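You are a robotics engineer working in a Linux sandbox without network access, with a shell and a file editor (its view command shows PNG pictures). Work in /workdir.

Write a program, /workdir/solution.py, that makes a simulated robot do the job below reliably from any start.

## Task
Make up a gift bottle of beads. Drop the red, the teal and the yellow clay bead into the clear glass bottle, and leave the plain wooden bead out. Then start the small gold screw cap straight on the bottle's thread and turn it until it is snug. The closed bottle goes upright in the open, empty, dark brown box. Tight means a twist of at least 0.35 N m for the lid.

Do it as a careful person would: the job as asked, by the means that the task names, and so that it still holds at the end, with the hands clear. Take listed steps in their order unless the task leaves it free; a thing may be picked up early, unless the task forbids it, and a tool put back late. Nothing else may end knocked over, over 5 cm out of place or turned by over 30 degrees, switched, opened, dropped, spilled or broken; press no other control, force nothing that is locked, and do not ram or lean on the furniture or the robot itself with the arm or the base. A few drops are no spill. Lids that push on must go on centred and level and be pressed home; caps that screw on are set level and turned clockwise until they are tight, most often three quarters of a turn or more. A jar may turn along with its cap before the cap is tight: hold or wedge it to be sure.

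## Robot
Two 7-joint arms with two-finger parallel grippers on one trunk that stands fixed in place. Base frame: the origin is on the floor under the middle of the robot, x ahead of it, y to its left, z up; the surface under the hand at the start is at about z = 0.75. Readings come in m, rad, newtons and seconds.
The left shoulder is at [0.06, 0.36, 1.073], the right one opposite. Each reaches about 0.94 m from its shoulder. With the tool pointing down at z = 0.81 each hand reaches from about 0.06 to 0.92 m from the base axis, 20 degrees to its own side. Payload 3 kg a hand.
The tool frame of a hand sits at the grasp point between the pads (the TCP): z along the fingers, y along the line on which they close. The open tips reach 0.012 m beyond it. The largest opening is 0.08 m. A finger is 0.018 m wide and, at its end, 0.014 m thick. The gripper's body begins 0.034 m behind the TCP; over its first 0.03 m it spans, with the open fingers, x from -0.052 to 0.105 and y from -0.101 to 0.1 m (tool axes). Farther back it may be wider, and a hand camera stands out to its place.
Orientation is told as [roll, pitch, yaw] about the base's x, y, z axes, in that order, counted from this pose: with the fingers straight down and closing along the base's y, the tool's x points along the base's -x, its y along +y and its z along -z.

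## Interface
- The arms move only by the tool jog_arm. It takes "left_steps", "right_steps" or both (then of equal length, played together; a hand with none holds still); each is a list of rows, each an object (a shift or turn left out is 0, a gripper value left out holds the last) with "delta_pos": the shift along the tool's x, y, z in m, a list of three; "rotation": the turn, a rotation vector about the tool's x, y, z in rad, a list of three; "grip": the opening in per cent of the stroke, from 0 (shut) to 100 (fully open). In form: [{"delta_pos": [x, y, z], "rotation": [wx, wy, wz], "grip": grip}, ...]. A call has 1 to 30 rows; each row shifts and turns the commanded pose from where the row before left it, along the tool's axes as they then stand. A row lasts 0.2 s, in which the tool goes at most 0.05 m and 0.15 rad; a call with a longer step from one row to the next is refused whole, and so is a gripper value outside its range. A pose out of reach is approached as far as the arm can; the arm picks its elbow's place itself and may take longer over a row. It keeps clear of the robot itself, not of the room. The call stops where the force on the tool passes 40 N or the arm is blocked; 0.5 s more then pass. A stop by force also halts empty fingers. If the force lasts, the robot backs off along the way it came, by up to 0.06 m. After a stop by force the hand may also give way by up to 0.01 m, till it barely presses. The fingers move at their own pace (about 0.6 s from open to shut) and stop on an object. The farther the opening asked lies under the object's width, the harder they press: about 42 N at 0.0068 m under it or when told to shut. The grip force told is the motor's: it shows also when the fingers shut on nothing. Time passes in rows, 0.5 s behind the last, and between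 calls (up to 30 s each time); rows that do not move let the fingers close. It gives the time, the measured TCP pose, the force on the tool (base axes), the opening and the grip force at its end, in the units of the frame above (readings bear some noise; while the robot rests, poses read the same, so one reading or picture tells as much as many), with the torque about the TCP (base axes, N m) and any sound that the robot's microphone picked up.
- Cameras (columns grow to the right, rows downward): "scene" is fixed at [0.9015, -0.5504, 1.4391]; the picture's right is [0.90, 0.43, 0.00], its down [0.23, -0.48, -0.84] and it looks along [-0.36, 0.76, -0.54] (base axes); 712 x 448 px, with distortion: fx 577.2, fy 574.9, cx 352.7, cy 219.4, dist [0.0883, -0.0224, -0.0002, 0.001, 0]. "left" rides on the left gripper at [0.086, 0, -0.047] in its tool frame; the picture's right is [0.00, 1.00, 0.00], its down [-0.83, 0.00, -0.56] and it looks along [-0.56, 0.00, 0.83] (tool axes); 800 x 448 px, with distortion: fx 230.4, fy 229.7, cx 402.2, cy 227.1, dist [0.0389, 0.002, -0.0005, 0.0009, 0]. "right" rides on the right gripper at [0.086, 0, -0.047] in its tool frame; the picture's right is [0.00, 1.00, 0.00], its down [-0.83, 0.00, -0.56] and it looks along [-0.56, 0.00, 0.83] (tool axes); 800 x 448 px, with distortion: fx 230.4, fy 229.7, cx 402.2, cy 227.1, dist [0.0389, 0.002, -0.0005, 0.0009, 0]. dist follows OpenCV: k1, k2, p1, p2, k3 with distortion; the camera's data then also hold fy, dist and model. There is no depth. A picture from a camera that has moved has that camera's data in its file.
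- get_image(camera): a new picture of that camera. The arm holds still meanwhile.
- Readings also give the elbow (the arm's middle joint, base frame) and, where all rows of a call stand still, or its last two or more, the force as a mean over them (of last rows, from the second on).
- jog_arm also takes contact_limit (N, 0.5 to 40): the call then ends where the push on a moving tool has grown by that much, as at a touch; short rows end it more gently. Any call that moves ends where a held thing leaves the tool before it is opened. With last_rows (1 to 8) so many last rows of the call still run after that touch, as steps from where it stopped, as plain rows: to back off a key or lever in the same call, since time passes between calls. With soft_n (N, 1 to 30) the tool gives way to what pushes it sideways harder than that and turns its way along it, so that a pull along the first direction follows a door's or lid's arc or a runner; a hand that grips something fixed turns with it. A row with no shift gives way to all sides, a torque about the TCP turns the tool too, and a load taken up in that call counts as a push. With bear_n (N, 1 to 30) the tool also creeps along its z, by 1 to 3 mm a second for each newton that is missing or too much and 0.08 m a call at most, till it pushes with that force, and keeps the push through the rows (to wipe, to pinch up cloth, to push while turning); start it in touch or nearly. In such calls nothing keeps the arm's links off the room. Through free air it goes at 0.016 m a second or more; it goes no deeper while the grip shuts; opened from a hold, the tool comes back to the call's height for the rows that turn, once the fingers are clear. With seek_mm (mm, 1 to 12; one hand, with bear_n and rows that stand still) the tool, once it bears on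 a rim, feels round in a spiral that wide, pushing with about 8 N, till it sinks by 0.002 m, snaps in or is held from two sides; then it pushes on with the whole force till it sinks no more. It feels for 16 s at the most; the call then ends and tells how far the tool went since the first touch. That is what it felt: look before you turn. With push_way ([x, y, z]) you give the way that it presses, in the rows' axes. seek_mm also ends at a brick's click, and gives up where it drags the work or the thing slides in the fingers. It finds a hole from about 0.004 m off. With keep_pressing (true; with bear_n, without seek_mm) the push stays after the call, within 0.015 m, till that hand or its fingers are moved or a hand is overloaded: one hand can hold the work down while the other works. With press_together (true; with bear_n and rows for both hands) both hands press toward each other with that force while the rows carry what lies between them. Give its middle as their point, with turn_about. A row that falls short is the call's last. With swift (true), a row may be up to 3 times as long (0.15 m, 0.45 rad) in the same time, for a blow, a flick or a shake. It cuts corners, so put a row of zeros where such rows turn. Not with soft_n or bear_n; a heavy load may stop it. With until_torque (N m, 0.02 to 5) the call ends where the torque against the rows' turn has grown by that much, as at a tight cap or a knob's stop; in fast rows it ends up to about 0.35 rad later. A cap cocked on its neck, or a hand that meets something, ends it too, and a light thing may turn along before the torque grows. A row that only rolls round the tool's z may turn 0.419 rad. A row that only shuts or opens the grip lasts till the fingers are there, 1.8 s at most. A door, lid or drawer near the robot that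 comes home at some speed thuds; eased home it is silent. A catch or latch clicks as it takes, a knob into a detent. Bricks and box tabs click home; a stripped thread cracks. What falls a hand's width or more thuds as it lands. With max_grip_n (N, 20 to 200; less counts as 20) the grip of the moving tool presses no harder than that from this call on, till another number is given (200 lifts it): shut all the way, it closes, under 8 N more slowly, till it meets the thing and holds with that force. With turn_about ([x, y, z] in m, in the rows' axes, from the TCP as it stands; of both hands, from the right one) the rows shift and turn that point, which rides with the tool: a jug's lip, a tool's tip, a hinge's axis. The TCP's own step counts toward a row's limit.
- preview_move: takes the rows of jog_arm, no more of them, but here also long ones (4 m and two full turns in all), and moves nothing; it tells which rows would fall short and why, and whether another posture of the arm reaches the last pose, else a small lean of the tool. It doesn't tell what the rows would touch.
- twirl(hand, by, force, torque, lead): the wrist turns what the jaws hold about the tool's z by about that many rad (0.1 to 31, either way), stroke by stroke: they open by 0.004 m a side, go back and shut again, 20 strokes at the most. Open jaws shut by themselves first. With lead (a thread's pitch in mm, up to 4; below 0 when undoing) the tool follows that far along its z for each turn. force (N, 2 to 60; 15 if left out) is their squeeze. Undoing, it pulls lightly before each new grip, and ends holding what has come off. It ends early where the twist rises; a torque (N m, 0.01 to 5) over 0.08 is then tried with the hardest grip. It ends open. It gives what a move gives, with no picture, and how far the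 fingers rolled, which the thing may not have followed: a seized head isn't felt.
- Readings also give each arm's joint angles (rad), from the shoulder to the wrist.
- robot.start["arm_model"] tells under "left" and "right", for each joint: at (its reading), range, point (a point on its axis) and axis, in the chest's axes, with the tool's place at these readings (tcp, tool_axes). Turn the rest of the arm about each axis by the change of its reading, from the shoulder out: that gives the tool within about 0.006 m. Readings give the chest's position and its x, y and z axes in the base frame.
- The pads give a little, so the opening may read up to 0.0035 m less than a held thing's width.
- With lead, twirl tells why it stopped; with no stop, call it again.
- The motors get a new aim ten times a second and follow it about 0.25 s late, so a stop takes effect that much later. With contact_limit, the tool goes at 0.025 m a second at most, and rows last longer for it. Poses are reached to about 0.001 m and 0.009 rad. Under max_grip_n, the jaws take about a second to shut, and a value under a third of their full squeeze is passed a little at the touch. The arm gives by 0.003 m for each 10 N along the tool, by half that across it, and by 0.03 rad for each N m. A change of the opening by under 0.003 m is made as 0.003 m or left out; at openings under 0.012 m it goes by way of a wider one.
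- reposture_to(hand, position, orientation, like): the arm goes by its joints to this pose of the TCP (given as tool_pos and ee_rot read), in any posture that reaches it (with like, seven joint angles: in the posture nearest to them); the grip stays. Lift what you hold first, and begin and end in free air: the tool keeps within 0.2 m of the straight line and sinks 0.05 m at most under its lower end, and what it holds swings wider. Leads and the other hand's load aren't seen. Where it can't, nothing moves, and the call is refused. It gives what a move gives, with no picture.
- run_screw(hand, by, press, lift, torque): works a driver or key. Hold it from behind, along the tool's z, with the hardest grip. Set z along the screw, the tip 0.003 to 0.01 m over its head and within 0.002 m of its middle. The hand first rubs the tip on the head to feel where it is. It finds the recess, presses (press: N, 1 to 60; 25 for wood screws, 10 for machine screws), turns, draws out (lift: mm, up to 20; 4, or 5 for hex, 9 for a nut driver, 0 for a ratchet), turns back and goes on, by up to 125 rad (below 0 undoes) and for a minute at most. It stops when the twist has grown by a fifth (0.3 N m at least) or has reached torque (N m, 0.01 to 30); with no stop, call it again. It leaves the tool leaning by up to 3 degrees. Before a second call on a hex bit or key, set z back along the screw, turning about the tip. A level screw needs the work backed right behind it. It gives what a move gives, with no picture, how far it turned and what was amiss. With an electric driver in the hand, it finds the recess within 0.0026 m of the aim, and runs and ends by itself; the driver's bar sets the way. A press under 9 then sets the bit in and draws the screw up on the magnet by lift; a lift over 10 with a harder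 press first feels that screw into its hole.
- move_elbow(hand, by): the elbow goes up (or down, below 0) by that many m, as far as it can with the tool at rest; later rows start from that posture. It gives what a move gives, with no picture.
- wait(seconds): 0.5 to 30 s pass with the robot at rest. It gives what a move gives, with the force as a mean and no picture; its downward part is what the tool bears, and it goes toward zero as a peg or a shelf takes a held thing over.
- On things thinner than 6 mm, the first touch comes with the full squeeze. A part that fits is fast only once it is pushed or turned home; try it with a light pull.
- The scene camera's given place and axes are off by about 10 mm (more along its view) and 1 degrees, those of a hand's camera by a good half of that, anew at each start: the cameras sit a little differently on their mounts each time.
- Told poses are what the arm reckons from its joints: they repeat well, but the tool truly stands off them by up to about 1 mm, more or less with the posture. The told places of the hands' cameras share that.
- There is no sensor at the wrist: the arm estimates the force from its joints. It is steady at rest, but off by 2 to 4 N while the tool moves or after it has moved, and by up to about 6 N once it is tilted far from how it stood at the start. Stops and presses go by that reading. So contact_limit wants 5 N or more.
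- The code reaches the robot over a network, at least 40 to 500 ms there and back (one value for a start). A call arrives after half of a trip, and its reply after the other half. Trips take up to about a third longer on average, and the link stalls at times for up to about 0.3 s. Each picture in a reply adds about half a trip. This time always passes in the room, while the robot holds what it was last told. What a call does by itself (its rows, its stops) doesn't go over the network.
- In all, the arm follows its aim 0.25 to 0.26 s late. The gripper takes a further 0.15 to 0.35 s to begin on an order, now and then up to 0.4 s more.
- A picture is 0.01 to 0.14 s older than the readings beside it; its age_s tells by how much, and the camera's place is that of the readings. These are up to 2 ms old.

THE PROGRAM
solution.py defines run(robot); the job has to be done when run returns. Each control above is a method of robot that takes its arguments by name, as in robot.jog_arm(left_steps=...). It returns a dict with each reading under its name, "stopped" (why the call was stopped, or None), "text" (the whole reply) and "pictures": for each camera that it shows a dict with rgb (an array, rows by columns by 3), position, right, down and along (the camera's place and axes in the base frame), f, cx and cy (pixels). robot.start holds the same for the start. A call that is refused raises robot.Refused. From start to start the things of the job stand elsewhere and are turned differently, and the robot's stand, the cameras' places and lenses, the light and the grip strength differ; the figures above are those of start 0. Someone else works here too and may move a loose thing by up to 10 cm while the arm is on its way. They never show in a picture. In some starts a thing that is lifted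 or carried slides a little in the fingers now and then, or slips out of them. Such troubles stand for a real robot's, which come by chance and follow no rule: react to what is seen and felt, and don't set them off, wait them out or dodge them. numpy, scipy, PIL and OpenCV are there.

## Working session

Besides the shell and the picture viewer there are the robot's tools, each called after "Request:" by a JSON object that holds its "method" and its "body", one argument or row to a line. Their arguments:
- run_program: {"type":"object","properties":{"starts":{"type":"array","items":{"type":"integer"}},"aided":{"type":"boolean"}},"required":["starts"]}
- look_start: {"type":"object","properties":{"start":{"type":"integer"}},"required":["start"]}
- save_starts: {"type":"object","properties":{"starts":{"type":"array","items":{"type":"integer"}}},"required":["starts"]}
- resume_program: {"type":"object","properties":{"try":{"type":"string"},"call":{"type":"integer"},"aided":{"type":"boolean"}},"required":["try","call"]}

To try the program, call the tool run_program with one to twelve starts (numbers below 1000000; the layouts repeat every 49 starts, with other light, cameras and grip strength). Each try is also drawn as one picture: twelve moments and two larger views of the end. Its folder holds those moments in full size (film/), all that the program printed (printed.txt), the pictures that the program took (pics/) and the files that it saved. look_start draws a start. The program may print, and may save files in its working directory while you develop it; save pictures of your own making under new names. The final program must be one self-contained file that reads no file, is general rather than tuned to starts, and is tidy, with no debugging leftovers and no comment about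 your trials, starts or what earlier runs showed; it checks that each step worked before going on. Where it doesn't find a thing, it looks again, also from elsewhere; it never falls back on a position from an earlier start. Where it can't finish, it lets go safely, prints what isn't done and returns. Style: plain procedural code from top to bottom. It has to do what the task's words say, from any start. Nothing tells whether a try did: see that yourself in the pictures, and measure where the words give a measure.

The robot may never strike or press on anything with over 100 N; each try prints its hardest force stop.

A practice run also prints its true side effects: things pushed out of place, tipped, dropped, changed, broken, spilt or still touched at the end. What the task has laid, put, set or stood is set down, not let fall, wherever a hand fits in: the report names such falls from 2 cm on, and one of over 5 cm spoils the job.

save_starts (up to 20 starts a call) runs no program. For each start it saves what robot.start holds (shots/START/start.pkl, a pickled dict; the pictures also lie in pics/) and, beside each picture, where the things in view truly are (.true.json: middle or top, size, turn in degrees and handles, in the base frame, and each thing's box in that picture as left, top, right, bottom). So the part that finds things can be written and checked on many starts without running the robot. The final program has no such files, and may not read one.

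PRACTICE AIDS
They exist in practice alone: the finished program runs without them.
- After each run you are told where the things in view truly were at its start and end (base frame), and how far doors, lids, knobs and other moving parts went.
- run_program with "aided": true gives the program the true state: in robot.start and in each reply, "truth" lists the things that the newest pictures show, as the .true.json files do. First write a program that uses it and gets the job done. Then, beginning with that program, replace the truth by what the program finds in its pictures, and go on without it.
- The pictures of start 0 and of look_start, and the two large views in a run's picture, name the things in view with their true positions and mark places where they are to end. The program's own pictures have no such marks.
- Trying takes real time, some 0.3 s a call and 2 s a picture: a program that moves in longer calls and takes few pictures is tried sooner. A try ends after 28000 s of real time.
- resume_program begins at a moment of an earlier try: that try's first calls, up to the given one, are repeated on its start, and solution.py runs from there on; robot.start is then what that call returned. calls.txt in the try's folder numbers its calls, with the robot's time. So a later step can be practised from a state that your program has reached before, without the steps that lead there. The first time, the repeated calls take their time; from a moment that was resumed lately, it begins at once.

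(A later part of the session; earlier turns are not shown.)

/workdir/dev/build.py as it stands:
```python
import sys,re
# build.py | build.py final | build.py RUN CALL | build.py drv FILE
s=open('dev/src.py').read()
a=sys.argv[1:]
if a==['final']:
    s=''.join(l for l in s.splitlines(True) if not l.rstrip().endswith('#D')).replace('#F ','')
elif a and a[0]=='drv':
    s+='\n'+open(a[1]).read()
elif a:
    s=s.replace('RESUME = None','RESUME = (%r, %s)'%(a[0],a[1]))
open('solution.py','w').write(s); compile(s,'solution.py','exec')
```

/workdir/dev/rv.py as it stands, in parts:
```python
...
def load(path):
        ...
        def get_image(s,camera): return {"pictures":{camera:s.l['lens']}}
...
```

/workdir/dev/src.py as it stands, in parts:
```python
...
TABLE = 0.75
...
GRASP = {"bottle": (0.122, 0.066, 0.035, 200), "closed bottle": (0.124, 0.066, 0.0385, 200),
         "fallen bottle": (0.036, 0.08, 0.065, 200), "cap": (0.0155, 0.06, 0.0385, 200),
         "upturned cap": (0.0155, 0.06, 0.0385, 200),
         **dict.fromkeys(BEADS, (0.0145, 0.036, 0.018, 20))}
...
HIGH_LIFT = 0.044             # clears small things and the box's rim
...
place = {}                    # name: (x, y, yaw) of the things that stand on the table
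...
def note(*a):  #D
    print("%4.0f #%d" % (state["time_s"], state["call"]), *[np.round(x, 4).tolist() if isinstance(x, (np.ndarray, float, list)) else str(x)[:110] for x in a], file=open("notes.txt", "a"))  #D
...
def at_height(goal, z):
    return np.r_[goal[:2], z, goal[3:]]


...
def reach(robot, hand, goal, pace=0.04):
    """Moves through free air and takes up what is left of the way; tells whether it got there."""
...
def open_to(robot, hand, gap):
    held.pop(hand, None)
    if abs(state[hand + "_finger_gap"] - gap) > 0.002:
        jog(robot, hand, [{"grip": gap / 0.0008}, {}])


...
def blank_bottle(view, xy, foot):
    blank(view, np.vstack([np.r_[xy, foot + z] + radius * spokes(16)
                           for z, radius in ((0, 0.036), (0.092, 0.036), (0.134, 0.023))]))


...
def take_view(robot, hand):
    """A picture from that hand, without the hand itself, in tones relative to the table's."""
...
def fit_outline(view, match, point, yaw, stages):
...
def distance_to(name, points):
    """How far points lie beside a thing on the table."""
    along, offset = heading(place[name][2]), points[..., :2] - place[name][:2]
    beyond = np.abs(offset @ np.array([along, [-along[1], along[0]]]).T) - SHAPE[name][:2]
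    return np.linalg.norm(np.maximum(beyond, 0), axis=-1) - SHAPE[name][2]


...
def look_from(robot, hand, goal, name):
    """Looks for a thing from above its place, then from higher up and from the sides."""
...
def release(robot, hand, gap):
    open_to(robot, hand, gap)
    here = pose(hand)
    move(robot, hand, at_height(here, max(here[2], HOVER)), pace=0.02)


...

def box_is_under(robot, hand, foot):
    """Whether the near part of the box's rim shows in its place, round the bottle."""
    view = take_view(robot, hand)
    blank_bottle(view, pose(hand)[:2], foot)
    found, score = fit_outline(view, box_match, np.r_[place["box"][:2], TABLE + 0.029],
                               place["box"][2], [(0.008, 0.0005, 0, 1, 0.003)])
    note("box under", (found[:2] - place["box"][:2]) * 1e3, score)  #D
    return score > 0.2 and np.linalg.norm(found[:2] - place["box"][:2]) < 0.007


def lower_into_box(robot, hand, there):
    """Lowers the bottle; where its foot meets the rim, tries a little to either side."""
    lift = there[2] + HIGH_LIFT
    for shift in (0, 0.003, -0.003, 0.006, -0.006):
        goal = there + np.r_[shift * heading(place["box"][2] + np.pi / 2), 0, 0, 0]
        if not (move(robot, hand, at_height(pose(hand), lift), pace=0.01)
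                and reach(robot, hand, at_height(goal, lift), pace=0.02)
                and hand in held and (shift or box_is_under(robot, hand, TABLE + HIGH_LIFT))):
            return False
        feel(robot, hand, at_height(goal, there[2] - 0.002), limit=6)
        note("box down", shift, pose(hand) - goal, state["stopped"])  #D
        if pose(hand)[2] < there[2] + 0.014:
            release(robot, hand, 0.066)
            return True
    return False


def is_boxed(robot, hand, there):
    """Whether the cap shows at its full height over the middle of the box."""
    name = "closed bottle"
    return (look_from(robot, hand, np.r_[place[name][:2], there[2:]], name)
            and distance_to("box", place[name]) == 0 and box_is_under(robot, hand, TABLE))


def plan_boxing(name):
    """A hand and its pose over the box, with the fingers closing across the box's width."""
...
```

Request:
{"method": "run_program", "body": {
  "starts": [30,31,32,33,34,35,36,37,38,39]
}}

```text
start 30: the program ran to its end; ended at 451 s after 301 calls; force stops 0; side effects: none; picture: runs/039_start30/film.png
truly, at the start (base frame, m): clay bead middle [0.657, -0.123, 0.758], turned -131.0 degrees; gift bottle middle [0.62, 0.037, 0.814], turned 145.0 degrees; clay bead middle [0.78, -0.149, 0.758], turned 159.0 degrees; clay bead middle [0.705, -0.191, 0.758], turned -83.0 degrees; kraft gift box inside top [0.633, 0.223, 0.752], turned -97.0 degrees; kraft gift box middle [0.633, 0.223, 0.765], turned -97.0 degrees; wood bead middle [0.64, -0.38, 0.758], turned 0.0 degrees
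truly, at the end (base frame, m): clay bead middle [0.659, 0.208, 0.764], turned -161.0 degrees; gift bottle middle [0.648, 0.223, 0.816], turned 145.0 degrees; clay bead middle [0.652, 0.238, 0.764], turned 78.0 degrees; clay bead middle [0.634, 0.222, 0.766], turned -83.0 degrees; kraft gift box inside top [0.645, 0.222, 0.752], turned -97.0 degrees; lid middle [0.648, 0.223, 0.875], turned -72.0 degrees; wood bead middle [0.64, -0.38, 0.758], turned 0.0 degrees; kraft gift box middle [0.645, 0.222, 0.765], turned -97.0 degrees
truly, parts that move: resin lamp start button slides from 0 (shut) to 2 (open) mm: -0 at the start, -0 to -0 on the way, -0 at the end; paint shaker power switch turns from -7 (shut) to 7 (open) degrees: -7 at the start, -7 to -7 on the way, -7 at the end
stopped, because the box is nowhere to be seen; not done: bottle into the box

start 31: the program ran to its end; ended at 328 s after 216 calls; force stops 0; side effects: none; picture: runs/039_start31/film.png
truly, at the start (base frame, m): clay bead middle [0.717, 0.074, 0.758], turned 82.0 degrees; gift bottle middle [0.558, 0.109, 0.814], turned -47.0 degrees; clay bead middle [0.746, -0.135, 0.758], turned -168.0 degrees; clay bead middle [0.766, -0.181, 0.758], turned -10.0 degrees; kraft gift box inside top [0.675, 0.331, 0.752], turned 174.0 degrees; wood bead middle [0.59, -0.28, 0.758], turned 0.0 degrees; badge back middle [0.82, -0.11, 0.753], turned -90.0 degrees; plain card middle [0.85, -0.22, 0.75], turned -90.0 degrees; gift tag middle [0.83, -0.345, 0.751], turned -90.0 degrees
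truly, at the end (base frame, m): clay bead middle [0.68, 0.321, 0.764], turned -105.0 degrees; gift bottle middle [0.675, 0.331, 0.816], turned -44.0 degrees; clay bead middle [0.687, 0.344, 0.766], turned 143.0 degrees; clay bead middle [0.667, 0.339, 0.766], turned 18.0 degrees; kraft gift box inside top [0.675, 0.331, 0.752], turned 174.0 degrees; lid middle [0.675, 0.331, 0.875], turned 165.0 degrees; wood bead middle [0.59, -0.28, 0.758], turned 0.0 degrees; kraft gift box middle [0.675, 0.331, 0.765], turned 174.0 degrees
truly, parts that move: resin lamp start button slides from 0 (shut) to 2 (open) mm: -0 at the start, -0 to -0 on the way, -0 at the end; paint shaker power switch turns from -7 (shut) to 7 (open) degrees: -7 at the start, -7 to -7 on the way, -7 at the end
done

start 32: the program ran to its end; ended at 307 s after 199 calls; force stops 0; side effects: none; picture: runs/039_start32/film.png
truly, at the start (base frame, m): clay bead middle [0.786, -0.15, 0.758], turned 177.0 degrees; gift bottle middle [0.631, -0.088, 0.814], turned 119.0 degrees; clay bead middle [0.786, -0.371, 0.758], turned 142.0 degrees; clay bead middle [0.62, -0.393, 0.758], turned -38.0 degrees; kraft gift box inside top [0.617, 0.324, 0.752], turned 84.0 degrees; wood bead middle [0.64, -0.33, 0.758], turned 0.0 degrees; kraft gift box middle [0.617, 0.324, 0.765], turned 84.0 degrees
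truly, at the end (base frame, m): clay bead middle [0.638, 0.32, 0.764], turned 163.0 degrees; gift bottle middle [0.619, 0.322, 0.816], turned 117.0 degrees; clay bead middle [0.615, 0.339, 0.764], turned 83.0 degrees; clay bead middle [0.601, 0.323, 0.764], turned -111.0 degrees; kraft gift box inside top [0.617, 0.324, 0.752], turned 84.0 degrees; lid middle [0.619, 0.322, 0.875], turned 82.0 degrees; kraft gift box middle [0.617, 0.324, 0.765], turned 84.0 degrees; wood bead middle [0.64, -0.33, 0.758], turned 0.0 degrees
truly, parts that move: roller embosser folder turns from 0 (shut) to 110 (open) degrees: -0 at the start, -0 to -0 on the way, -0 at the end; roller embosser plate slides from 0 (shut) to 250 (open) mm: 0 at the start, 0 to 0 on the way, 0 at the end
done

start 33: the program ran to its end; ended at 370 s after 216 calls; force stops 0; side effects: none; picture: runs/039_start33/film.png
truly, at the start (base frame, m): clay bead middle [0.805, 0.071, 0.758], turned -111.0 degrees; gift bottle middle [0.61, -0.223, 0.814], turned 68.0 degrees; clay bead middle [0.521, -0.364, 0.758], turned -32.0 degrees; clay bead middle [0.733, -0.168, 0.758], turned -8.0 degrees; kraft gift box inside top [0.584, 0.193, 0.752], turned -130.0 degrees; wood bead middle [0.59, -0.33, 0.758], turned 0.0 degrees; lid middle [0.67, 0.05, 0.758], turned 0.0 degrees; kraft gift box middle [0.584, 0.193, 0.765], turned -130.0 degrees
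truly, at the end (base frame, m): clay bead middle [0.566, 0.188, 0.766], turned -94.0 degrees; gift bottle middle [0.584, 0.192, 0.816], turned 55.0 degrees; clay bead middle [0.601, 0.192, 0.764], turned 46.0 degrees; clay bead middle [0.586, 0.208, 0.766], turned -137.0 degrees; kraft gift box inside top [0.584, 0.193, 0.752], turned -130.0 degrees; lid middle [0.584, 0.192, 0.875], turned 78.0 degrees; wood bead middle [0.59, -0.33, 0.758], turned 0.0 degrees; kraft gift box middle [0.584, 0.193, 0.765], turned -130.0 degrees
truly, parts that move: glue gun trigger slides from 0 (shut) to 14 (open) mm: -0 at the start, -0 to -0 on the way, -0 at the end; glue gun base power switch turns from -7 (shut) to 7 (open) degrees: -7 at the start, -7 to -7 on the way, -7 at the end; roller embosser plate slides from 0 (shut) to 250 (open) mm: 0 at the start, 0 to 0 on the way, 0 at the end; roller embosser folder turns from 0 (shut) to 110 (open) degrees: -0 at the start, -0 to -0 on the way, -0 at the end
done

start 34: the program ran to its end; ended at 395 s after 270 calls; force stops 0; side effects: none; picture: runs/039_start34/film.png
truly, at the start (base frame, m): clay bead middle [0.59, -0.102, 0.758], turned -93.0 degrees; gift bottle middle [0.747, -0.024, 0.814], turned 90.0 degrees; clay bead middle [0.605, -0.24, 0.758], turned 144.0 degrees; clay bead middle [0.65, -0.142, 0.758], turned -108.0 degrees; kraft gift box inside top [0.692, 0.382, 0.752], turned 4.0 degrees; wood bead middle [0.59, -0.33, 0.758], turned 0.0 degrees; lid middle [0.67, 0.05, 0.758], turned 0.0 degrees; kraft gift box middle [0.692, 0.382, 0.765], turned 4.0 degrees; wooden plaque middle [0.815, 0.165, 0.756], turned -90.0 degrees; separated paint bottle middle [0.895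, 0.2, 0.8], turned -90.0 degrees
truly, at the end (base frame, m): clay bead middle [0.68, 0.378, 0.764], turned -118.0 degrees; gift bottle middle [0.691, 0.381, 0.816], turned 90.0 degrees; clay bead middle [0.694, 0.398, 0.766], turned -132.0 degrees; clay bead middle [0.701, 0.374, 0.766], turned 104.0 degrees; kraft gift box inside top [0.692, 0.382, 0.752], turned 4.0 degrees; lid middle [0.691, 0.381, 0.875], turned -124.0 degrees; wood bead middle [0.59, -0.33, 0.758], turned 0.0 degrees; kraft gift box middle [0.692, 0.382, 0.765], turned 4.0 degrees
truly, parts that move: glue gun trigger slides from 0 (shut) to 14 (open) mm: -0 at the start, -0 to -0 on the way, -0 at the end; resin lamp start button slides from 0 (shut) to 2 (open) mm: -0 at the start, -0 to -0 on the way, -0 at the end
done

start 35: the program ran to its end; ended at 394 s after 245 calls; force stops 0; side effects: none; picture: runs/039_start35/film.png
truly, at the start (base frame, m): clay bead middle [0.583, 0.207, 0.758], turned 88.0 degrees; gift bottle middle [0.613, -0.078, 0.814], turned -169.0 degrees; clay bead middle [0.757, -0.274, 0.758], turned -98.0 degrees; clay bead middle [0.588, -0.174, 0.758], turned -147.0 degrees; kraft gift box inside top [0.685, 0.278, 0.752], turned -140.0 degrees; wood bead middle [0.59, -0.33, 0.758], turned 0.0 degrees
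truly, at the end (base frame, m): clay bead middle [0.682, 0.283, 0.764], turned 113.0 degrees; gift bottle middle [0.686, 0.278, 0.816], turned -175.0 degrees; clay bead middle [0.703, 0.275, 0.766], turned -88.0 degrees; clay bead middle [0.685, 0.26, 0.766], turned -148.0 degrees; kraft gift box inside top [0.685, 0.278, 0.752], turned -140.0 degrees; lid middle [0.686, 0.278, 0.875], turned -127.0 degrees; wood bead middle [0.59, -0.33, 0.758], turned 0.0 degrees; kraft gift box middle [0.685, 0.278, 0.765], turned -140.0 degrees
truly, parts that move: glue gun trigger slides from 0 (shut) to 14 (open) mm: -0 at the start, -0 to -0 on the way, -0 at the end; roller embosser plate slides from 0 (shut) to 250 (open) mm: 0 at the start, 0 to 0 on the way, 0 at the end; resin lamp start button slides from 0 (shut) to 2 (open) mm: -0 at the start, -0 to -0 on the way, -0 at the end; paint shaker power switch turns from -7 (shut) to 7 (open) degrees: -7 at the start, -7 to -7 on the way, -7 at the end
done

start 36: the program ran to its end; ended at 411 s after 286 calls; force stops 0; side effects: none; picture: runs/039_start36/film.png
truly, at the start (base frame, m): clay bead middle [0.612, -0.204, 0.758], turned -22.0 degrees; gift bottle middle [0.762, -0.201, 0.814], turned 113.0 degrees; clay bead middle [0.64, -0.005, 0.758], turned -164.0 degrees; clay bead middle [0.773, -0.301, 0.758], turned 25.0 degrees; kraft gift box inside top [0.607, 0.106, 0.752], turned 99.0 degrees; kraft gift box middle [0.607, 0.106, 0.765], turned 99.0 degrees
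truly, at the end (base frame, m): clay bead middle [0.619, 0.099, 0.764], turned -133.0 degrees; gift bottle middle [0.607, 0.109, 0.816], turned 112.0 degrees; clay bead middle [0.619, 0.12, 0.766], turned -7.0 degrees; clay bead middle [0.599, 0.125, 0.766], turned -92.0 degrees; kraft gift box inside top [0.607, 0.106, 0.752], turned 99.0 degrees; wood bead middle [0.64, -0.38, 0.758], turned 0.0 degrees; lid middle [0.607, 0.109, 0.875], turned 84.0 degrees
done

start 37: the program ran to its end; ended at 424 s after 233 calls; force stops 0; side effects: none; picture: runs/039_start37/film.png
truly, at the start (base frame, m): clay bead middle [0.69, 0.176, 0.758], turned 178.0 degrees; gift bottle middle [0.543, -0.124, 0.814], turned -17.0 degrees; clay bead middle [0.656, -0.06, 0.758], turned -95.0 degrees; clay bead middle [0.657, -0.369, 0.758], turned 124.0 degrees; kraft gift box inside top [0.591, 0.162, 0.752], turned 82.0 degrees; wood bead middle [0.59, -0.33, 0.758], turned 0.0 degrees; kraft gift box middle [0.591, 0.162, 0.765], turned 82.0 degrees
truly, at the end (base frame, m): clay bead middle [0.579, 0.156, 0.764], turned -167.0 degrees; gift bottle middle [0.591, 0.163, 0.816], turned -18.0 degrees; clay bead middle [0.582, 0.176, 0.766], turned -28.0 degrees; clay bead middle [0.608, 0.161, 0.764], turned 161.0 degrees; kraft gift box inside top [0.591, 0.162, 0.752], turned 82.0 degrees; lid middle [0.591, 0.163, 0.875], turned 79.0 degrees; wood bead middle [0.59, -0.33, 0.758], turned 0.0 degrees; kraft gift box middle [0.591, 0.162, 0.765], turned 82.0 degrees
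truly, parts that move: glue gun trigger slides from 0 (shut) to 14 (open) mm: -0 at the start, -0 to -0 on the way, -0 at the end; glue gun base power switch turns from -7 (shut) to 7 (open) degrees: -7 at the start, -7 to -7 on the way, -7 at the end; roller embosser folder turns from 0 (shut) to 110 (open) degrees: -0 at the start, -0 to -0 on the way, -0 at the end; roller embosser plate slides from 0 (shut) to 250 (open) mm: 0 at the start, 0 to 0 on the way, 0 at the end
done

start 38: the program ran to its end; ended at 373 s after 233 calls; force stops 0; side effects: none; picture: runs/039_start38/film.png
truly, at the start (base frame, m): clay bead middle [0.535, 0.008, 0.758], turned 1.0 degrees; gift bottle middle [0.621, -0.05, 0.814], turned -165.0 degrees; clay bead middle [0.726, -0.162, 0.758], turned -84.0 degrees; clay bead middle [0.748, -0.342, 0.758], turned -33.0 degrees; kraft gift box inside top [0.661, 0.275, 0.752], turned -60.0 degrees; wood bead middle [0.59, -0.33, 0.758], turned 0.0 degrees
truly, at the end (base frame, m): clay bead middle [0.645, 0.27, 0.764], turned 83.0 degrees; gift bottle middle [0.661, 0.275, 0.816], turned -167.0 degrees; clay bead middle [0.668, 0.284, 0.766], turned 73.0 degrees; clay bead middle [0.661, 0.257, 0.766], turned -71.0 degrees; kraft gift box inside top [0.661, 0.275, 0.752], turned -60.0 degrees; lid middle [0.661, 0.275, 0.875], turned 85.0 degrees; wood bead middle [0.59, -0.33, 0.758], turned 0.0 degrees; kraft gift box middle [0.661, 0.275, 0.765], turned -60.0 degrees
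truly, parts that move: glue gun trigger slides from 0 (shut) to 14 (open) mm: -0 at the start, -0 to -0 on the way, -0 at the end; roller embosser plate slides from 0 (shut) to 250 (open) mm: 0 at the start, 0 to 0 on the way, 0 at the end; roller embosser folder turns from 0 (shut) to 110 (open) degrees: -0 at the start, -0 to -0 on the way, -0 at the end; resin lamp start button slides from 0 (shut) to 2 (open) mm: -0 at the start, -0 to -0 on the way, -0 at the end
done

start 39: the program ran to its end; ended at 487 s after 252 calls; force stops 0; side effects: none; picture: runs/039_start39/film.png
truly, at the start (base frame, m): clay bead middle [0.566, 0.178, 0.758], turned -118.0 degrees; gift bottle middle [0.624, -0.091, 0.814], turned -160.0 degrees; clay bead middle [0.584, -0.295, 0.758], turned -51.0 degrees; clay bead middle [0.701, -0.275, 0.758], turned 155.0 degrees; kraft gift box inside top [0.664, 0.295, 0.752], turned -48.0 degrees; lid middle [0.67, 0.05, 0.758], turned 0.0 degrees; kraft gift box middle [0.664, 0.295, 0.765], turned -48.0 degrees; wood bead middle [0.59, -0.33, 0.758], turned 0.0 degrees; wooden plaque middle [0.815, 0.165, 0.756], turned -90.0 degrees; separated paint bottle middle [0.895, 0.2, 0.8], turned -90.0 degrees
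truly, at the end (base frame, m): clay bead middle [0.647, 0.308, 0.764], turned -122.0 degrees; gift bottle middle [0.662, 0.297, 0.816], turned -158.0 degrees; clay bead middle [0.666, 0.282, 0.766], turned 76.0 degrees; clay bead middle [0.668, 0.312, 0.766], turned 136.0 degrees; kraft gift box inside top [0.664, 0.295, 0.752], turned -48.0 degrees; lid middle [0.662, 0.297, 0.875], turned -149.0 degrees; wood bead middle [0.59, -0.33, 0.758], turned 0.0 degrees; kraft gift box middle [0.664, 0.295, 0.765], turned -48.0 degrees
truly, parts that move: glue gun trigger slides from 0 (shut) to 14 (open) mm: -0 at the start, -0 to -0 on the way, -0 at the end; roller embosser folder turns from 0 (shut) to 110 (open) degrees: -0 at the start, -0 to -0 on the way, -0 at the end; roller embosser plate slides from 0 (shut) to 250 (open) mm: 0 at the start, 0 to 0 on the way, 0 at the end; resin lamp start button slides from 0 (shut) to 2 (open) mm: -0 at the start, -0 to -0 on the way, -0 at the end
done
```

```bash
cd /workdir && ls runs/039_start30 runs/039_start30/pics | head -100 && sed -n '165,250p' runs/039_start30/calls.txt | cut -c1-220
```

```text
runs/039_start30:
calls.txt
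film
film.png
pics
printed.txt
solution.py

runs/039_start30/pics:
000_left.json
000_left.png
000_right.json
000_right.png
000_scene.json
000_scene.png
007_left.json
007_left.png
011_left.json
011_left.png
014_left.json
014_left.png
016_left.json
016_left.png
021_left.json
021_left.png
029_right.json
029_right.png
034_right.json
034_right.png
036_right.json
036_right.png
039_right.json
039_right.png
041_right.json
041_right.png
050_left.json
050_left.png
066_left.json
066_left.png
075_right.json
075_right.png
089_right.json
089_right.png
093_right.json
093_right.png
096_right.json
096_right.png
101_right.json
101_right.png
110_right.json
110_right.png
113_right.json
113_right.png
120_right.json
120_right.png
123_right.json
123_right.png
130_right.json
130_right.png
134_right.json
134_right.png
140_right.json
140_right.png
144_right.json
144_right.png
151_left.json
151_left.png
174_right.json
174_right.png
181_left.json
181_left.png
236_left.json
236_left.png
241_left.json
241_left.png
248_left.json
248_left.png
252_left.json
252_left.png
253_left.json
253_left.png
255_left.json
255_left.png
257_left.json
257_left.png
260_left.json
260_left.png
262_left.json
262_left.png
267_left.json
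267_left.png
271_left.json
271_left.png
275_left.json
275_left.png
278_left.json
278_left.png
280_left.json
280_left.png
286_right.json
165 278.5 s jog_arm
166 279.3 s jog_arm
167 281.4 s jog_arm
168 282.6 s jog_arm
169 283.8 s jog_arm
170 285.1 s jog_arm
171 286.3 s jog_arm
172 287.5 s jog_arm
173 288.7 s jog_arm
174 289.9 s jog_arm
175 291.1 s jog_arm
176 292.4 s jog_arm
177 293.6 s jog_arm
178 294.8 s jog_arm
179 296.0 s jog_arm
180 297.2 s jog_arm
181 298.5 s jog_arm
182 299.7 s jog_arm
183 300.9 s jog_arm
184 302.1 s jog_arm
185 303.3 s jog_arm
186 304.6 s jog_arm
187 305.8 s jog_arm
188 307.2 s jog_arm
189 308.4 s jog_arm
190 310.3 s jog_arm
191 311.1 s jog_arm
192 311.9 s jog_arm
193 313.3 s jog_arm
194 314.7 s jog_arm
195 316.9 s jog_arm
196 320.9 s jog_arm
197 321.7 s jog_arm
198 322.5 s jog_arm
199 324.1 s jog_arm
200 327.3 s jog_arm
201 328.2 s jog_arm
202 329.0 s jog_arm
203 329.1 s get_image
204 330.8 s jog_arm
205 332.0 s jog_arm
206 332.8 s jog_arm
207 333.6 s jog_arm
208 333.7 s get_image
209 334.6 s jog_arm
210 337.6 s jog_arm
211 339.7 s jog_arm
212 341.3 s jog_arm
213 343.1 s jog_arm
214 343.2 s get_image
215 346.0 s jog_arm
216 347.4 s jog_arm
217 348.6 s jog_arm
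218 348.7 s get_image
219 348.9 s get_image
220 350.2 s jog_arm
221 350.3 s get_image
222 351.8 s jog_arm
223 351.9 s get_image
224 353.7 s jog_arm
225 354.5 s jog_arm
226 354.6 s get_image
227 356.7 s jog_arm
228 356.8 s get_image
229 360.5 s jog_arm
230 361.3 s jog_arm
231 362.1 s jog_arm
232 362.2 s get_image
233 364.3 s jog_arm
234 365.1 s jog_arm
235 365.9 s jog_arm
236 366.0 s get_image
237 369.3 s jog_arm
238 370.1 s jog_arm
239 370.9 s jog_arm
240 371.0 s get_image
241 373.1 s jog_arm
242 373.9 s jog_arm
243 374.1 s get_image
244 375.8 s jog_arm
245 375.9 s get_image
246 379.4 s jog_arm
247 380.2 s jog_arm
248 381.8 s jog_arm
249 383.2 s jog_arm
250 383.3 s get_image
```

View /workdir/runs/039_start30/film.png

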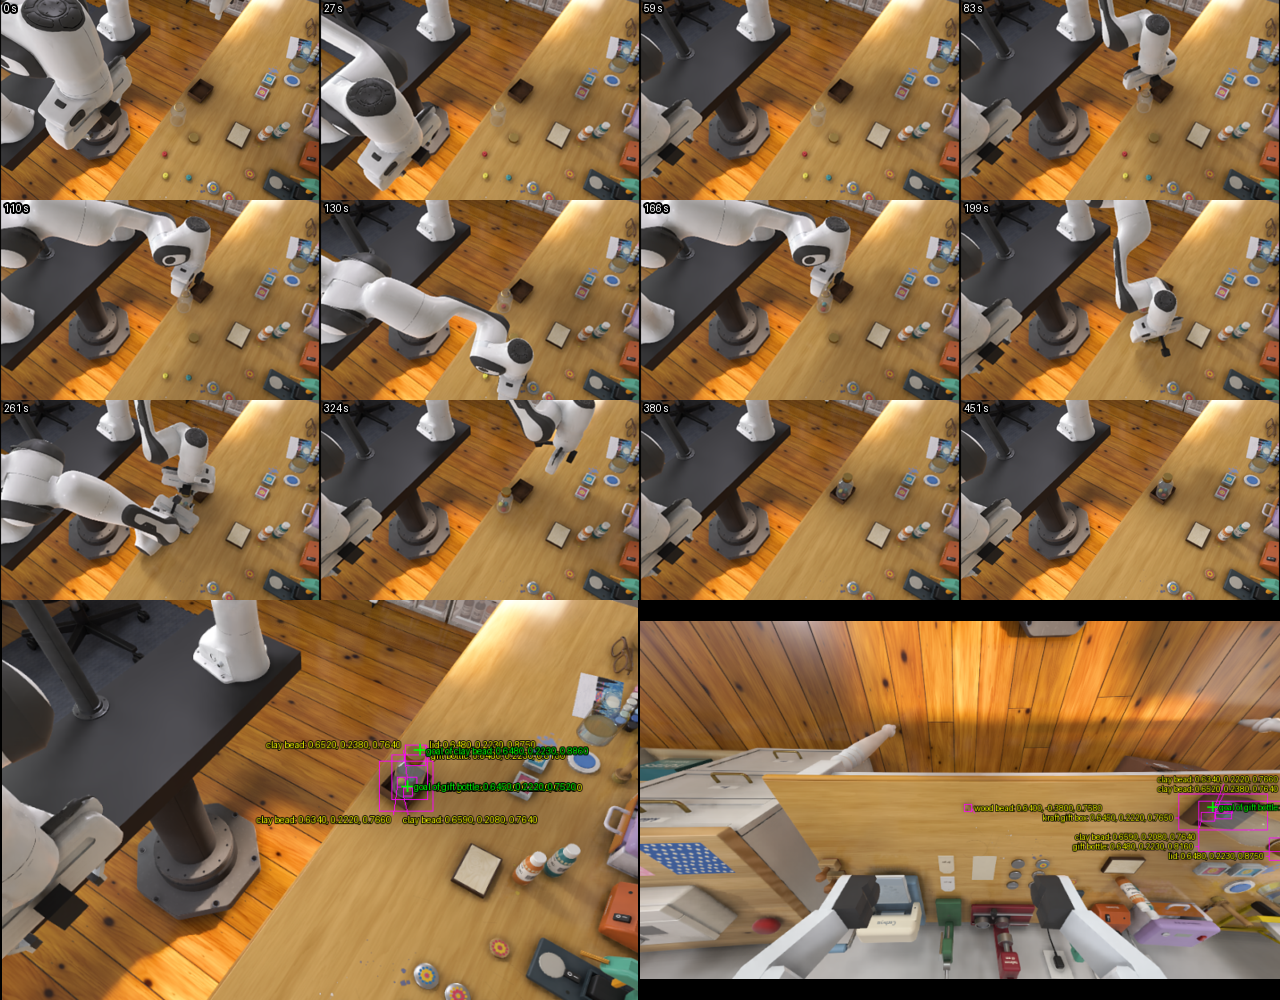

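```bash
cd /workdir && python - <<'E'
import cv2,json,numpy as np
ids=[236,241,248,252,253,255]
T=[]
for i in ids:
    im=cv2.imread('runs/039_start30/pics/%03d_left.png'%i); j=json.load(open('runs/039_start30/pics/%03d_left.json'%i))
    print(i,{k:np.round(j[k],4).tolist() for k in ('position',) if k in j})
    im=im[20:400,150:650].copy(); cv2.putText(im,str(i),(5,20),0,0.7,(0,255,0),2); T.append(im)
cv2.imwrite('dev/m.png',np.vstack([np.hstack(T[:3]),np.hstack(T[3:])]))
E
cat dev/lv.py | head -30
```

```text
236 {'position': [0.6445, 0.3071, 0.9776]}
241 {'position': [0.6212, 0.1931, 0.9769]}
248 {'position': [0.6443, 0.3069, 0.9655]}
252 {'position': [0.6438, 0.3066, 0.9781]}
253 {'position': [0.6439, 0.3065, 0.9779]}
255 {'position': [0.6439, 0.3065, 0.9779]}
import pickle,sys,numpy as np,cv2
# lv.py run  t0 t1 | i i i
L=pickle.load(open(sys.argv[1]+'/log.pkl','rb'))
idx=[int(np.argmin([abs(l['t']-float(a)) for l in L])) for a in sys.argv[2:]]
ims=[]
for i in idx:
    im=L[i]['lens']['rgb'][...,::-1].copy(); cv2.putText(im,'%s %.0f %s'%(L[i]['hand'],L[i]['t'],np.round(L[i]['pose'],2)),(5,20),0,0.6,(0,0,255),2); ims.append(im)
if len(ims)%2: ims.append(ims[0]*0)
cv2.imwrite('dev/m.png',np.vstack([np.hstack(ims[i:i+2]) for i in range(0,len(ims),2)]))
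```

View /workdir/dev/m.png

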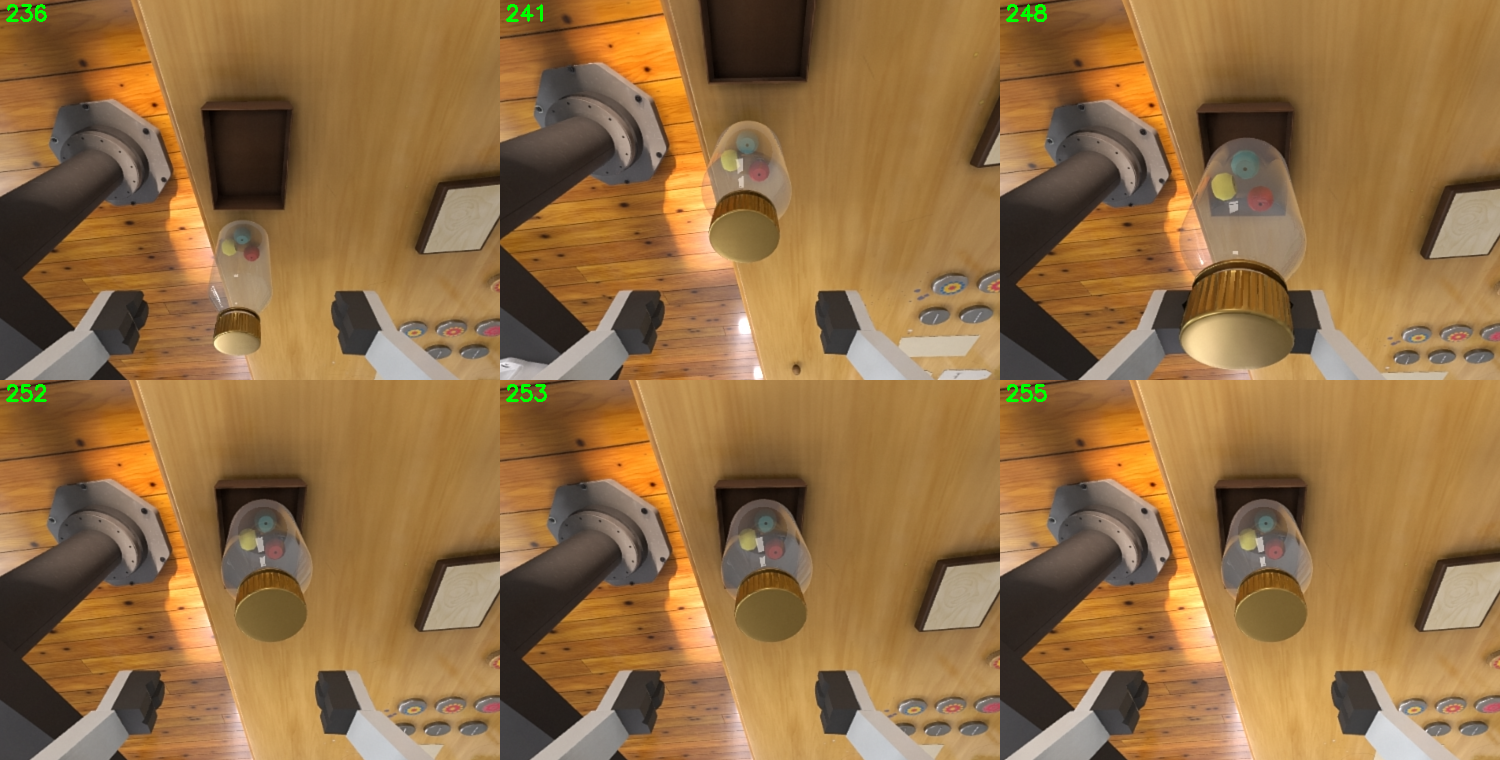

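```bash
cd /workdir && cp dev/src.py dev/src_039.py && cp solution.py dev/final_039.py && python dev/build.py && cat dev/rp.py
```

```text
import pickle,sys,numpy as np
R=pickle.load(open('runs/%s/replies.pkl'%sys.argv[1],'rb')); h=sys.argv[2]
for i in range(int(sys.argv[3]),int(sys.argv[4])+1):
    r=R[i][1]
    if h+'_tool_pos' not in r: print(i,R[i][0]); continue
    tr=[(np.round(t['centre'],4).tolist(),t['tilt']) for t in r.get('truth') or [] if t['name']==(sys.argv[5] if len(sys.argv)>5 else 'gift bottle')]
    print(i,R[i][0][:3],r['time_s'],r[h+'_tool_pos'],r[h+'_ee_rot'],'F',r[h+'_ft_force'],'T',r[h+'_ft_torque'],r[h+'_finger_gap'],r[h+'_grasp_force'],(r['stopped'] or '')[:70],tr,[l for l in r['text'].split('\n') if 'sound' in l or 'heard' in l])
```

Request:
{"method": "run_program", "body": {
  "starts": [30],
  "aided": true
}}

```text
start 30: the program ran to its end; ended at 357 s after 222 calls; force stops 0; side effects: none; picture: runs/040_start30/film.png
truly, at the start (base frame, m): clay bead middle [0.657, -0.123, 0.758], turned -131.0 degrees; gift bottle middle [0.62, 0.037, 0.814], turned 145.0 degrees; clay bead middle [0.78, -0.149, 0.758], turned 159.0 degrees; clay bead middle [0.705, -0.191, 0.758], turned -83.0 degrees; kraft gift box inside top [0.633, 0.223, 0.752], turned -97.0 degrees; kraft gift box middle [0.633, 0.223, 0.765], turned -97.0 degrees; wood bead middle [0.64, -0.38, 0.758], turned 0.0 degrees
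truly, at the end (base frame, m): clay bead middle [0.648, 0.234, 0.764], turned -146.0 degrees; gift bottle middle [0.634, 0.225, 0.816], turned 143.0 degrees; clay bead middle [0.644, 0.209, 0.764], turned 147.0 degrees; clay bead middle [0.626, 0.223, 0.766], turned -126.0 degrees; kraft gift box inside top [0.633, 0.223, 0.752], turned -97.0 degrees; lid middle [0.634, 0.225, 0.875], turned -69.0 degrees; wood bead middle [0.64, -0.38, 0.758], turned 0.0 degrees; kraft gift box middle [0.633, 0.223, 0.765], turned -97.0 degrees
truly, parts that move: resin lamp start button slides from 0 (shut) to 2 (open) mm: -0 at the start, -0 to -0 on the way, -0 at the end
done
```

```bash
cd /workdir && cat > solution.py <<'E'
import numpy as np
def show(r, tag):
    print(tag, {k: r.get("left_" + k) for k in ("tool_pos", "ee_rot", "ft_force", "ft_torque", "finger_gap", "grasp_force")}, r.get("stopped"))
    print("   ", [l for l in r.get("text", "").splitlines() if "sound" in l or "heard" in l])
    print("   ", [(t["name"], np.round(t["centre"], 4).tolist(), t["tilt"]) for t in r.get("truth") or [] if t["name"] in ("lid", "gift bottle", "kraft gift box")])
def run(robot):
    show(robot.start, "start")
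    show(robot.get_image(camera="left"), "pic")
    show(robot.jog_arm(left_steps=[{"grip": 82.5}, {}]), "open")
    show(robot.jog_arm(left_steps=[{"delta_pos": [0, 0, -0.02]}] * 3), "up")
E
```

```text
(no output)
```

Request:
{"method": "resume_program", "body": {
  "try": "039_start30",
  "call": 215,
  "aided": true
}}

```text
start 30: the program ran to its end; ended at 349 s after 3 calls; force stops 0; side effects: none; picture: runs/041_start30/film.png
truly, at the start (base frame, m): clay bead middle [0.657, -0.123, 0.758], turned -131.0 degrees; gift bottle middle [0.62, 0.037, 0.814], turned 145.0 degrees; clay bead middle [0.78, -0.149, 0.758], turned 159.0 degrees; clay bead middle [0.705, -0.191, 0.758], turned -83.0 degrees; kraft gift box inside top [0.633, 0.223, 0.752], turned -97.0 degrees; kraft gift box middle [0.633, 0.223, 0.765], turned -97.0 degrees; wood bead middle [0.64, -0.38, 0.758], turned 0.0 degrees
truly, at the end (base frame, m): clay bead middle [0.658, 0.207, 0.764], turned -158.0 degrees; gift bottle middle [0.648, 0.223, 0.816], turned 145.0 degrees; clay bead middle [0.651, 0.238, 0.764], turned 78.0 degrees; clay bead middle [0.632, 0.222, 0.766], turned -82.0 degrees; kraft gift box inside top [0.645, 0.222, 0.752], turned -97.0 degrees; lid middle [0.648, 0.223, 0.875], turned -72.0 degrees; kraft gift box middle [0.645, 0.222, 0.765], turned -97.0 degrees; wooden plaque middle [0.865, 0.115, 0.756], turned -90.0 degrees; filled resin mould middle [0.87, 0.37, 0.758], turned -90.0 degrees; separated paint bottle middle [0.945, 0.15, 0.8], turned -90.0 degrees; filled resin mould middle [0.87, 0.46, 0.758], turned -90.0 degrees; separated paint bottle middle [0.99, 0.2, 0.8], turned -90.0 degrees; wood bead middle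 [0.64, -0.38, 0.758], turned 0.0 degrees; wooden rosette middle [0.96, -0.01, 0.754], turned -90.0 degrees
start {'tool_pos': [0.6325, 0.221, 0.8755], 'ee_rot': [0.0, -0.002, -1.707], 'ft_force': [-0.2, 0.4, -2.0], 'ft_torque': [-0.12, 0.06, 0.11], 'finger_gap': 0.039, 'grasp_force': 42.7} stopped in row 8 (left hand): the force on the tool changed by as much as was asked; the commanded pose now lies on the row's line, as far along as the tool got
    []
    [('gift bottle', [0.633, 0.224, 0.816], 0), ('lid', [0.633, 0.225, 0.876], 0), ('kraft gift box', [0.633, 0.223, 0.765], 0)]
pic {'tool_pos': None, 'ee_rot': None, 'ft_force': None, 'ft_torque': None, 'finger_gap': None, 'grasp_force': None} None
    []
    [('gift bottle', [0.633, 0.224, 0.816], 0), ('lid', [0.633, 0.225, 0.876], 0), ('kraft gift box', [0.633, 0.223, 0.765], 0)]
open {'tool_pos': [0.6325, 0.221, 0.8752], 'ee_rot': [-0.002, -0.002, -1.707], 'ft_force': [-0.3, 0.8, -1.8], 'ft_torque': [-0.13, 0.09, 0.09], 'finger_gap': 0.066, 'grasp_force': 0.1} None
    []
    [('gift bottle', [0.647, 0.223, 0.816], 0), ('lid', [0.646, 0.223, 0.875], 0), ('kraft gift box', [0.644, 0.222, 0.765], 0)]
up {'tool_pos': [0.6325, 0.2215, 0.9352], 'ee_rot': [-0.002, -0.002, -1.707], 'ft_force': [-0.1, 1.3, -0.3], 'ft_torque': [-0.17, 0.14, 0.04], 'finger_gap': 0.066, 'grasp_force': 0.1} None
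    []
    [('gift bottle', [0.648, 0.223, 0.816], 0), ('lid', [0.648, 0.223, 0.875], 0), ('kraft gift box', [0.645, 0.222, 0.765], 0)]
```

```bash
cd /workdir && cat > solution.py <<'E'
import numpy as np
def show(r, tag):
    print(tag, [r.get("left_" + k) for k in ("tool_pos", "ft_force", "finger_gap", "grasp_force")], r.get("stopped"),
          [(t["name"][-3:], np.round(t["centre"], 4).tolist(), t["tilt"]) for t in r.get("truth") or [] if t["name"] in ("lid", "gift bottle", "kraft gift box")])
def run(robot):
    for g in (0.043, 0.047, 0.052, 0.058, 0.066):
        show(robot.jog_arm(left_steps=[{"grip": g / 0.0008}, {}]), "open %.3f" % g)
        robot.get_image(camera="left")
    show(robot.jog_arm(left_steps=[{"delta_pos": [0, 0, -0.02]}] * 3), "up")
E
```

```text
(no output)
```

Request:
{"method": "resume_program", "body": {
  "try": "039_start30",
  "call": 215,
  "aided": true
}}

```text
start 30: the program ran to its end; ended at 355 s after 11 calls; force stops 0; side effects: none; picture: runs/042_start30/film.png
truly, at the start (base frame, m): clay bead middle [0.657, -0.123, 0.758], turned -131.0 degrees; gift bottle middle [0.62, 0.037, 0.814], turned 145.0 degrees; clay bead middle [0.78, -0.149, 0.758], turned 159.0 degrees; clay bead middle [0.705, -0.191, 0.758], turned -83.0 degrees; kraft gift box inside top [0.633, 0.223, 0.752], turned -97.0 degrees; kraft gift box middle [0.633, 0.223, 0.765], turned -97.0 degrees; wood bead middle [0.64, -0.38, 0.758], turned 0.0 degrees
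truly, at the end (base frame, m): clay bead middle [0.658, 0.207, 0.764], turned -157.0 degrees; gift bottle middle [0.648, 0.222, 0.816], turned 145.0 degrees; clay bead middle [0.652, 0.237, 0.764], turned 78.0 degrees; clay bead middle [0.633, 0.222, 0.766], turned -83.0 degrees; kraft gift box inside top [0.645, 0.222, 0.752], turned -97.0 degrees; lid middle [0.648, 0.222, 0.875], turned -72.0 degrees; kraft gift box middle [0.645, 0.222, 0.765], turned -97.0 degrees; wooden plaque middle [0.865, 0.115, 0.756], turned -90.0 degrees; filled resin mould middle [0.87, 0.37, 0.758], turned -90.0 degrees; separated paint bottle middle [0.945, 0.15, 0.8], turned -90.0 degrees; filled resin mould middle [0.87, 0.46, 0.758], turned -90.0 degrees; separated paint bottle middle [0.99, 0.2, 0.8], turned -90.0 degrees; wood bead middle [0.64, -0.38, 0.758], turned 0.0 degrees; wooden rosette middle [0.96, -0.01, 0.754], turned -90.0 degrees
open 0.043 [[0.6325, 0.221, 0.8751], [-0.1, 0.5, -1.5], 0.043, 0.1] None [('tle', [0.635, 0.224, 0.816], 0), ('lid', [0.635, 0.224, 0.875], 0), ('box', [0.633, 0.223, 0.765], 0)]
open 0.047 [[0.6325, 0.2214, 0.875], [-0.1, 0.0, -1.0], 0.047, 0.1] None [('tle', [0.637, 0.224, 0.816], 0), ('lid', [0.637, 0.224, 0.875], 0), ('box', [0.634, 0.223, 0.765], 0)]
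open 0.052 [[0.6326, 0.2214, 0.8753], [-0.1, 0.7, -1.2], 0.052, 0.1] None [('tle', [0.64, 0.223, 0.816], 0), ('lid', [0.639, 0.223, 0.875], 0), ('box', [0.637, 0.222, 0.765], 0)]
open 0.058 [[0.6326, 0.2215, 0.875], [0.0, 0.9, -0.9], 0.058, 0.0] None [('tle', [0.642, 0.223, 0.816], 0), ('lid', [0.642, 0.223, 0.875], 0), ('box', [0.639, 0.222, 0.765], 0)]
open 0.066 [[0.6326, 0.2215, 0.8754], [0.2, 1.0, -1.0], 0.066, 0.0] None [('tle', [0.647, 0.222, 0.816], 1), ('lid', [0.646, 0.223, 0.876], 1), ('box', [0.644, 0.222, 0.765], 0)]
up [[0.6326, 0.2213, 0.9352], [0.2, 0.5, -0.8], 0.066, 0.1] None [('tle', [0.648, 0.222, 0.816], 0), ('lid', [0.648, 0.222, 0.875], 0), ('box', [0.645, 0.222, 0.765], 0)]
```

```bash
cd /workdir && python - <<'E'
s=open('dev/src.py').read()
def rep(a,b):
    global s
    assert s.count(a)==1,(s.count(a),a)
    s=s.replace(a,b)
i=s.index('def box_is_under('); j=s.index('def lower_into_box(')
s=s[:i]+'''def box_offset(view, xy, foot):
    """How far the box's middle lies from under a bottle at xy, by the rim that shows round it."""
    blank_bottle(view, xy[:2], foot)
    found, score = fit_outline(view, box_match, np.r_[xy[:2], TABLE + 0.029], place["box"][2],
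                               [(0.02, 0.0005, 0, 1, 0.003)])
    note("box under", (found[:2] - xy[:2]) * 1e3, score)  #D
    return np.linalg.norm(found[:2] - xy[:2]) if score > 0.2 else np.inf


'''+s[j:]
rep('''                and reach(robot, hand, at_height(goal, lift), pace=0.02)
                and hand in held and (shift or box_is_under(robot, hand, TABLE + HIGH_LIFT))):
            return False
''','''                and reach(robot, hand, at_height(goal, lift), pace=0.02) and hand in held):
            return False
        if not shift and box_offset(take_view(robot, hand), goal, TABLE + HIGH_LIFT) > 0.007:
            return False
''')
rep('''            release(robot, hand, 0.066)
            return True
''','''            release(robot, hand, 0.05)            # no wider, as a finger may drag the cap along
            return True
''')
rep('''    name = "closed bottle"
    return (look_from(robot, hand, np.r_[place[name][:2], there[2:]], name)
            and distance_to("box", place[name]) == 0 and box_is_under(robot, hand, TABLE))
''','''    name = "closed bottle"
    open_to(robot, hand, GRASP[name][1])
    return (look_from(robot, hand, np.r_[place[name][:2], there[2:]], name)
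            and distance_to("box", place[name]) == 0
            and box_offset(take_view(robot, hand), place[name], TABLE) < 0.018)
''')
open('dev/src.py','w').write(s)
E
python dev/build.py; cat dev/rv.py; cat runs/039_start30/pics/253_left.json | head -c 900
```

```text
import sys,pickle,warnings,glob,types; warnings.filterwarnings("ignore")
import numpy as np,cv2
def load(path):
    S=types.ModuleType('S'); exec(open(path).read(),S.__dict__); S.note=lambda *a:None
    class R:
        def __init__(s,l): s.l=l
        def get_image(s,camera): return {"pictures":{camera:s.l['lens']}}
    def re(l):
        h=l['hand']; S.mount[h]=l['mount']; S.last_yaw[h]=l['pose'][3]
        ax=S.tool_axes(*l['pose'][3:])
        S.state.update({h+'_tool_pos':l['pose'][:3],h+'_ee_rot':S.Rotation.from_matrix(ax@S.DOWN).as_euler('xyz'),h+'_finger_gap':l['gap'],'time_s':0,'call':0})
        v=S.take_view(R(l),h); S.LOG.clear(); return v
    S.re=re
    return S
{"position": [0.6439, 0.3065, 0.9779], "right": [0.9908, -0.1356, -0.0019], "down": [-0.1108, -0.8181, 0.5642], "along": [-0.0781, -0.5589, -0.8256], "f": 230.4, "cx": 402.2, "cy": 227.1, "fy": 229.7, "dist": [0.0389, 0.002, -0.0005, 0.0009, 0], "model": "radial", "age_s": 0.049}
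```

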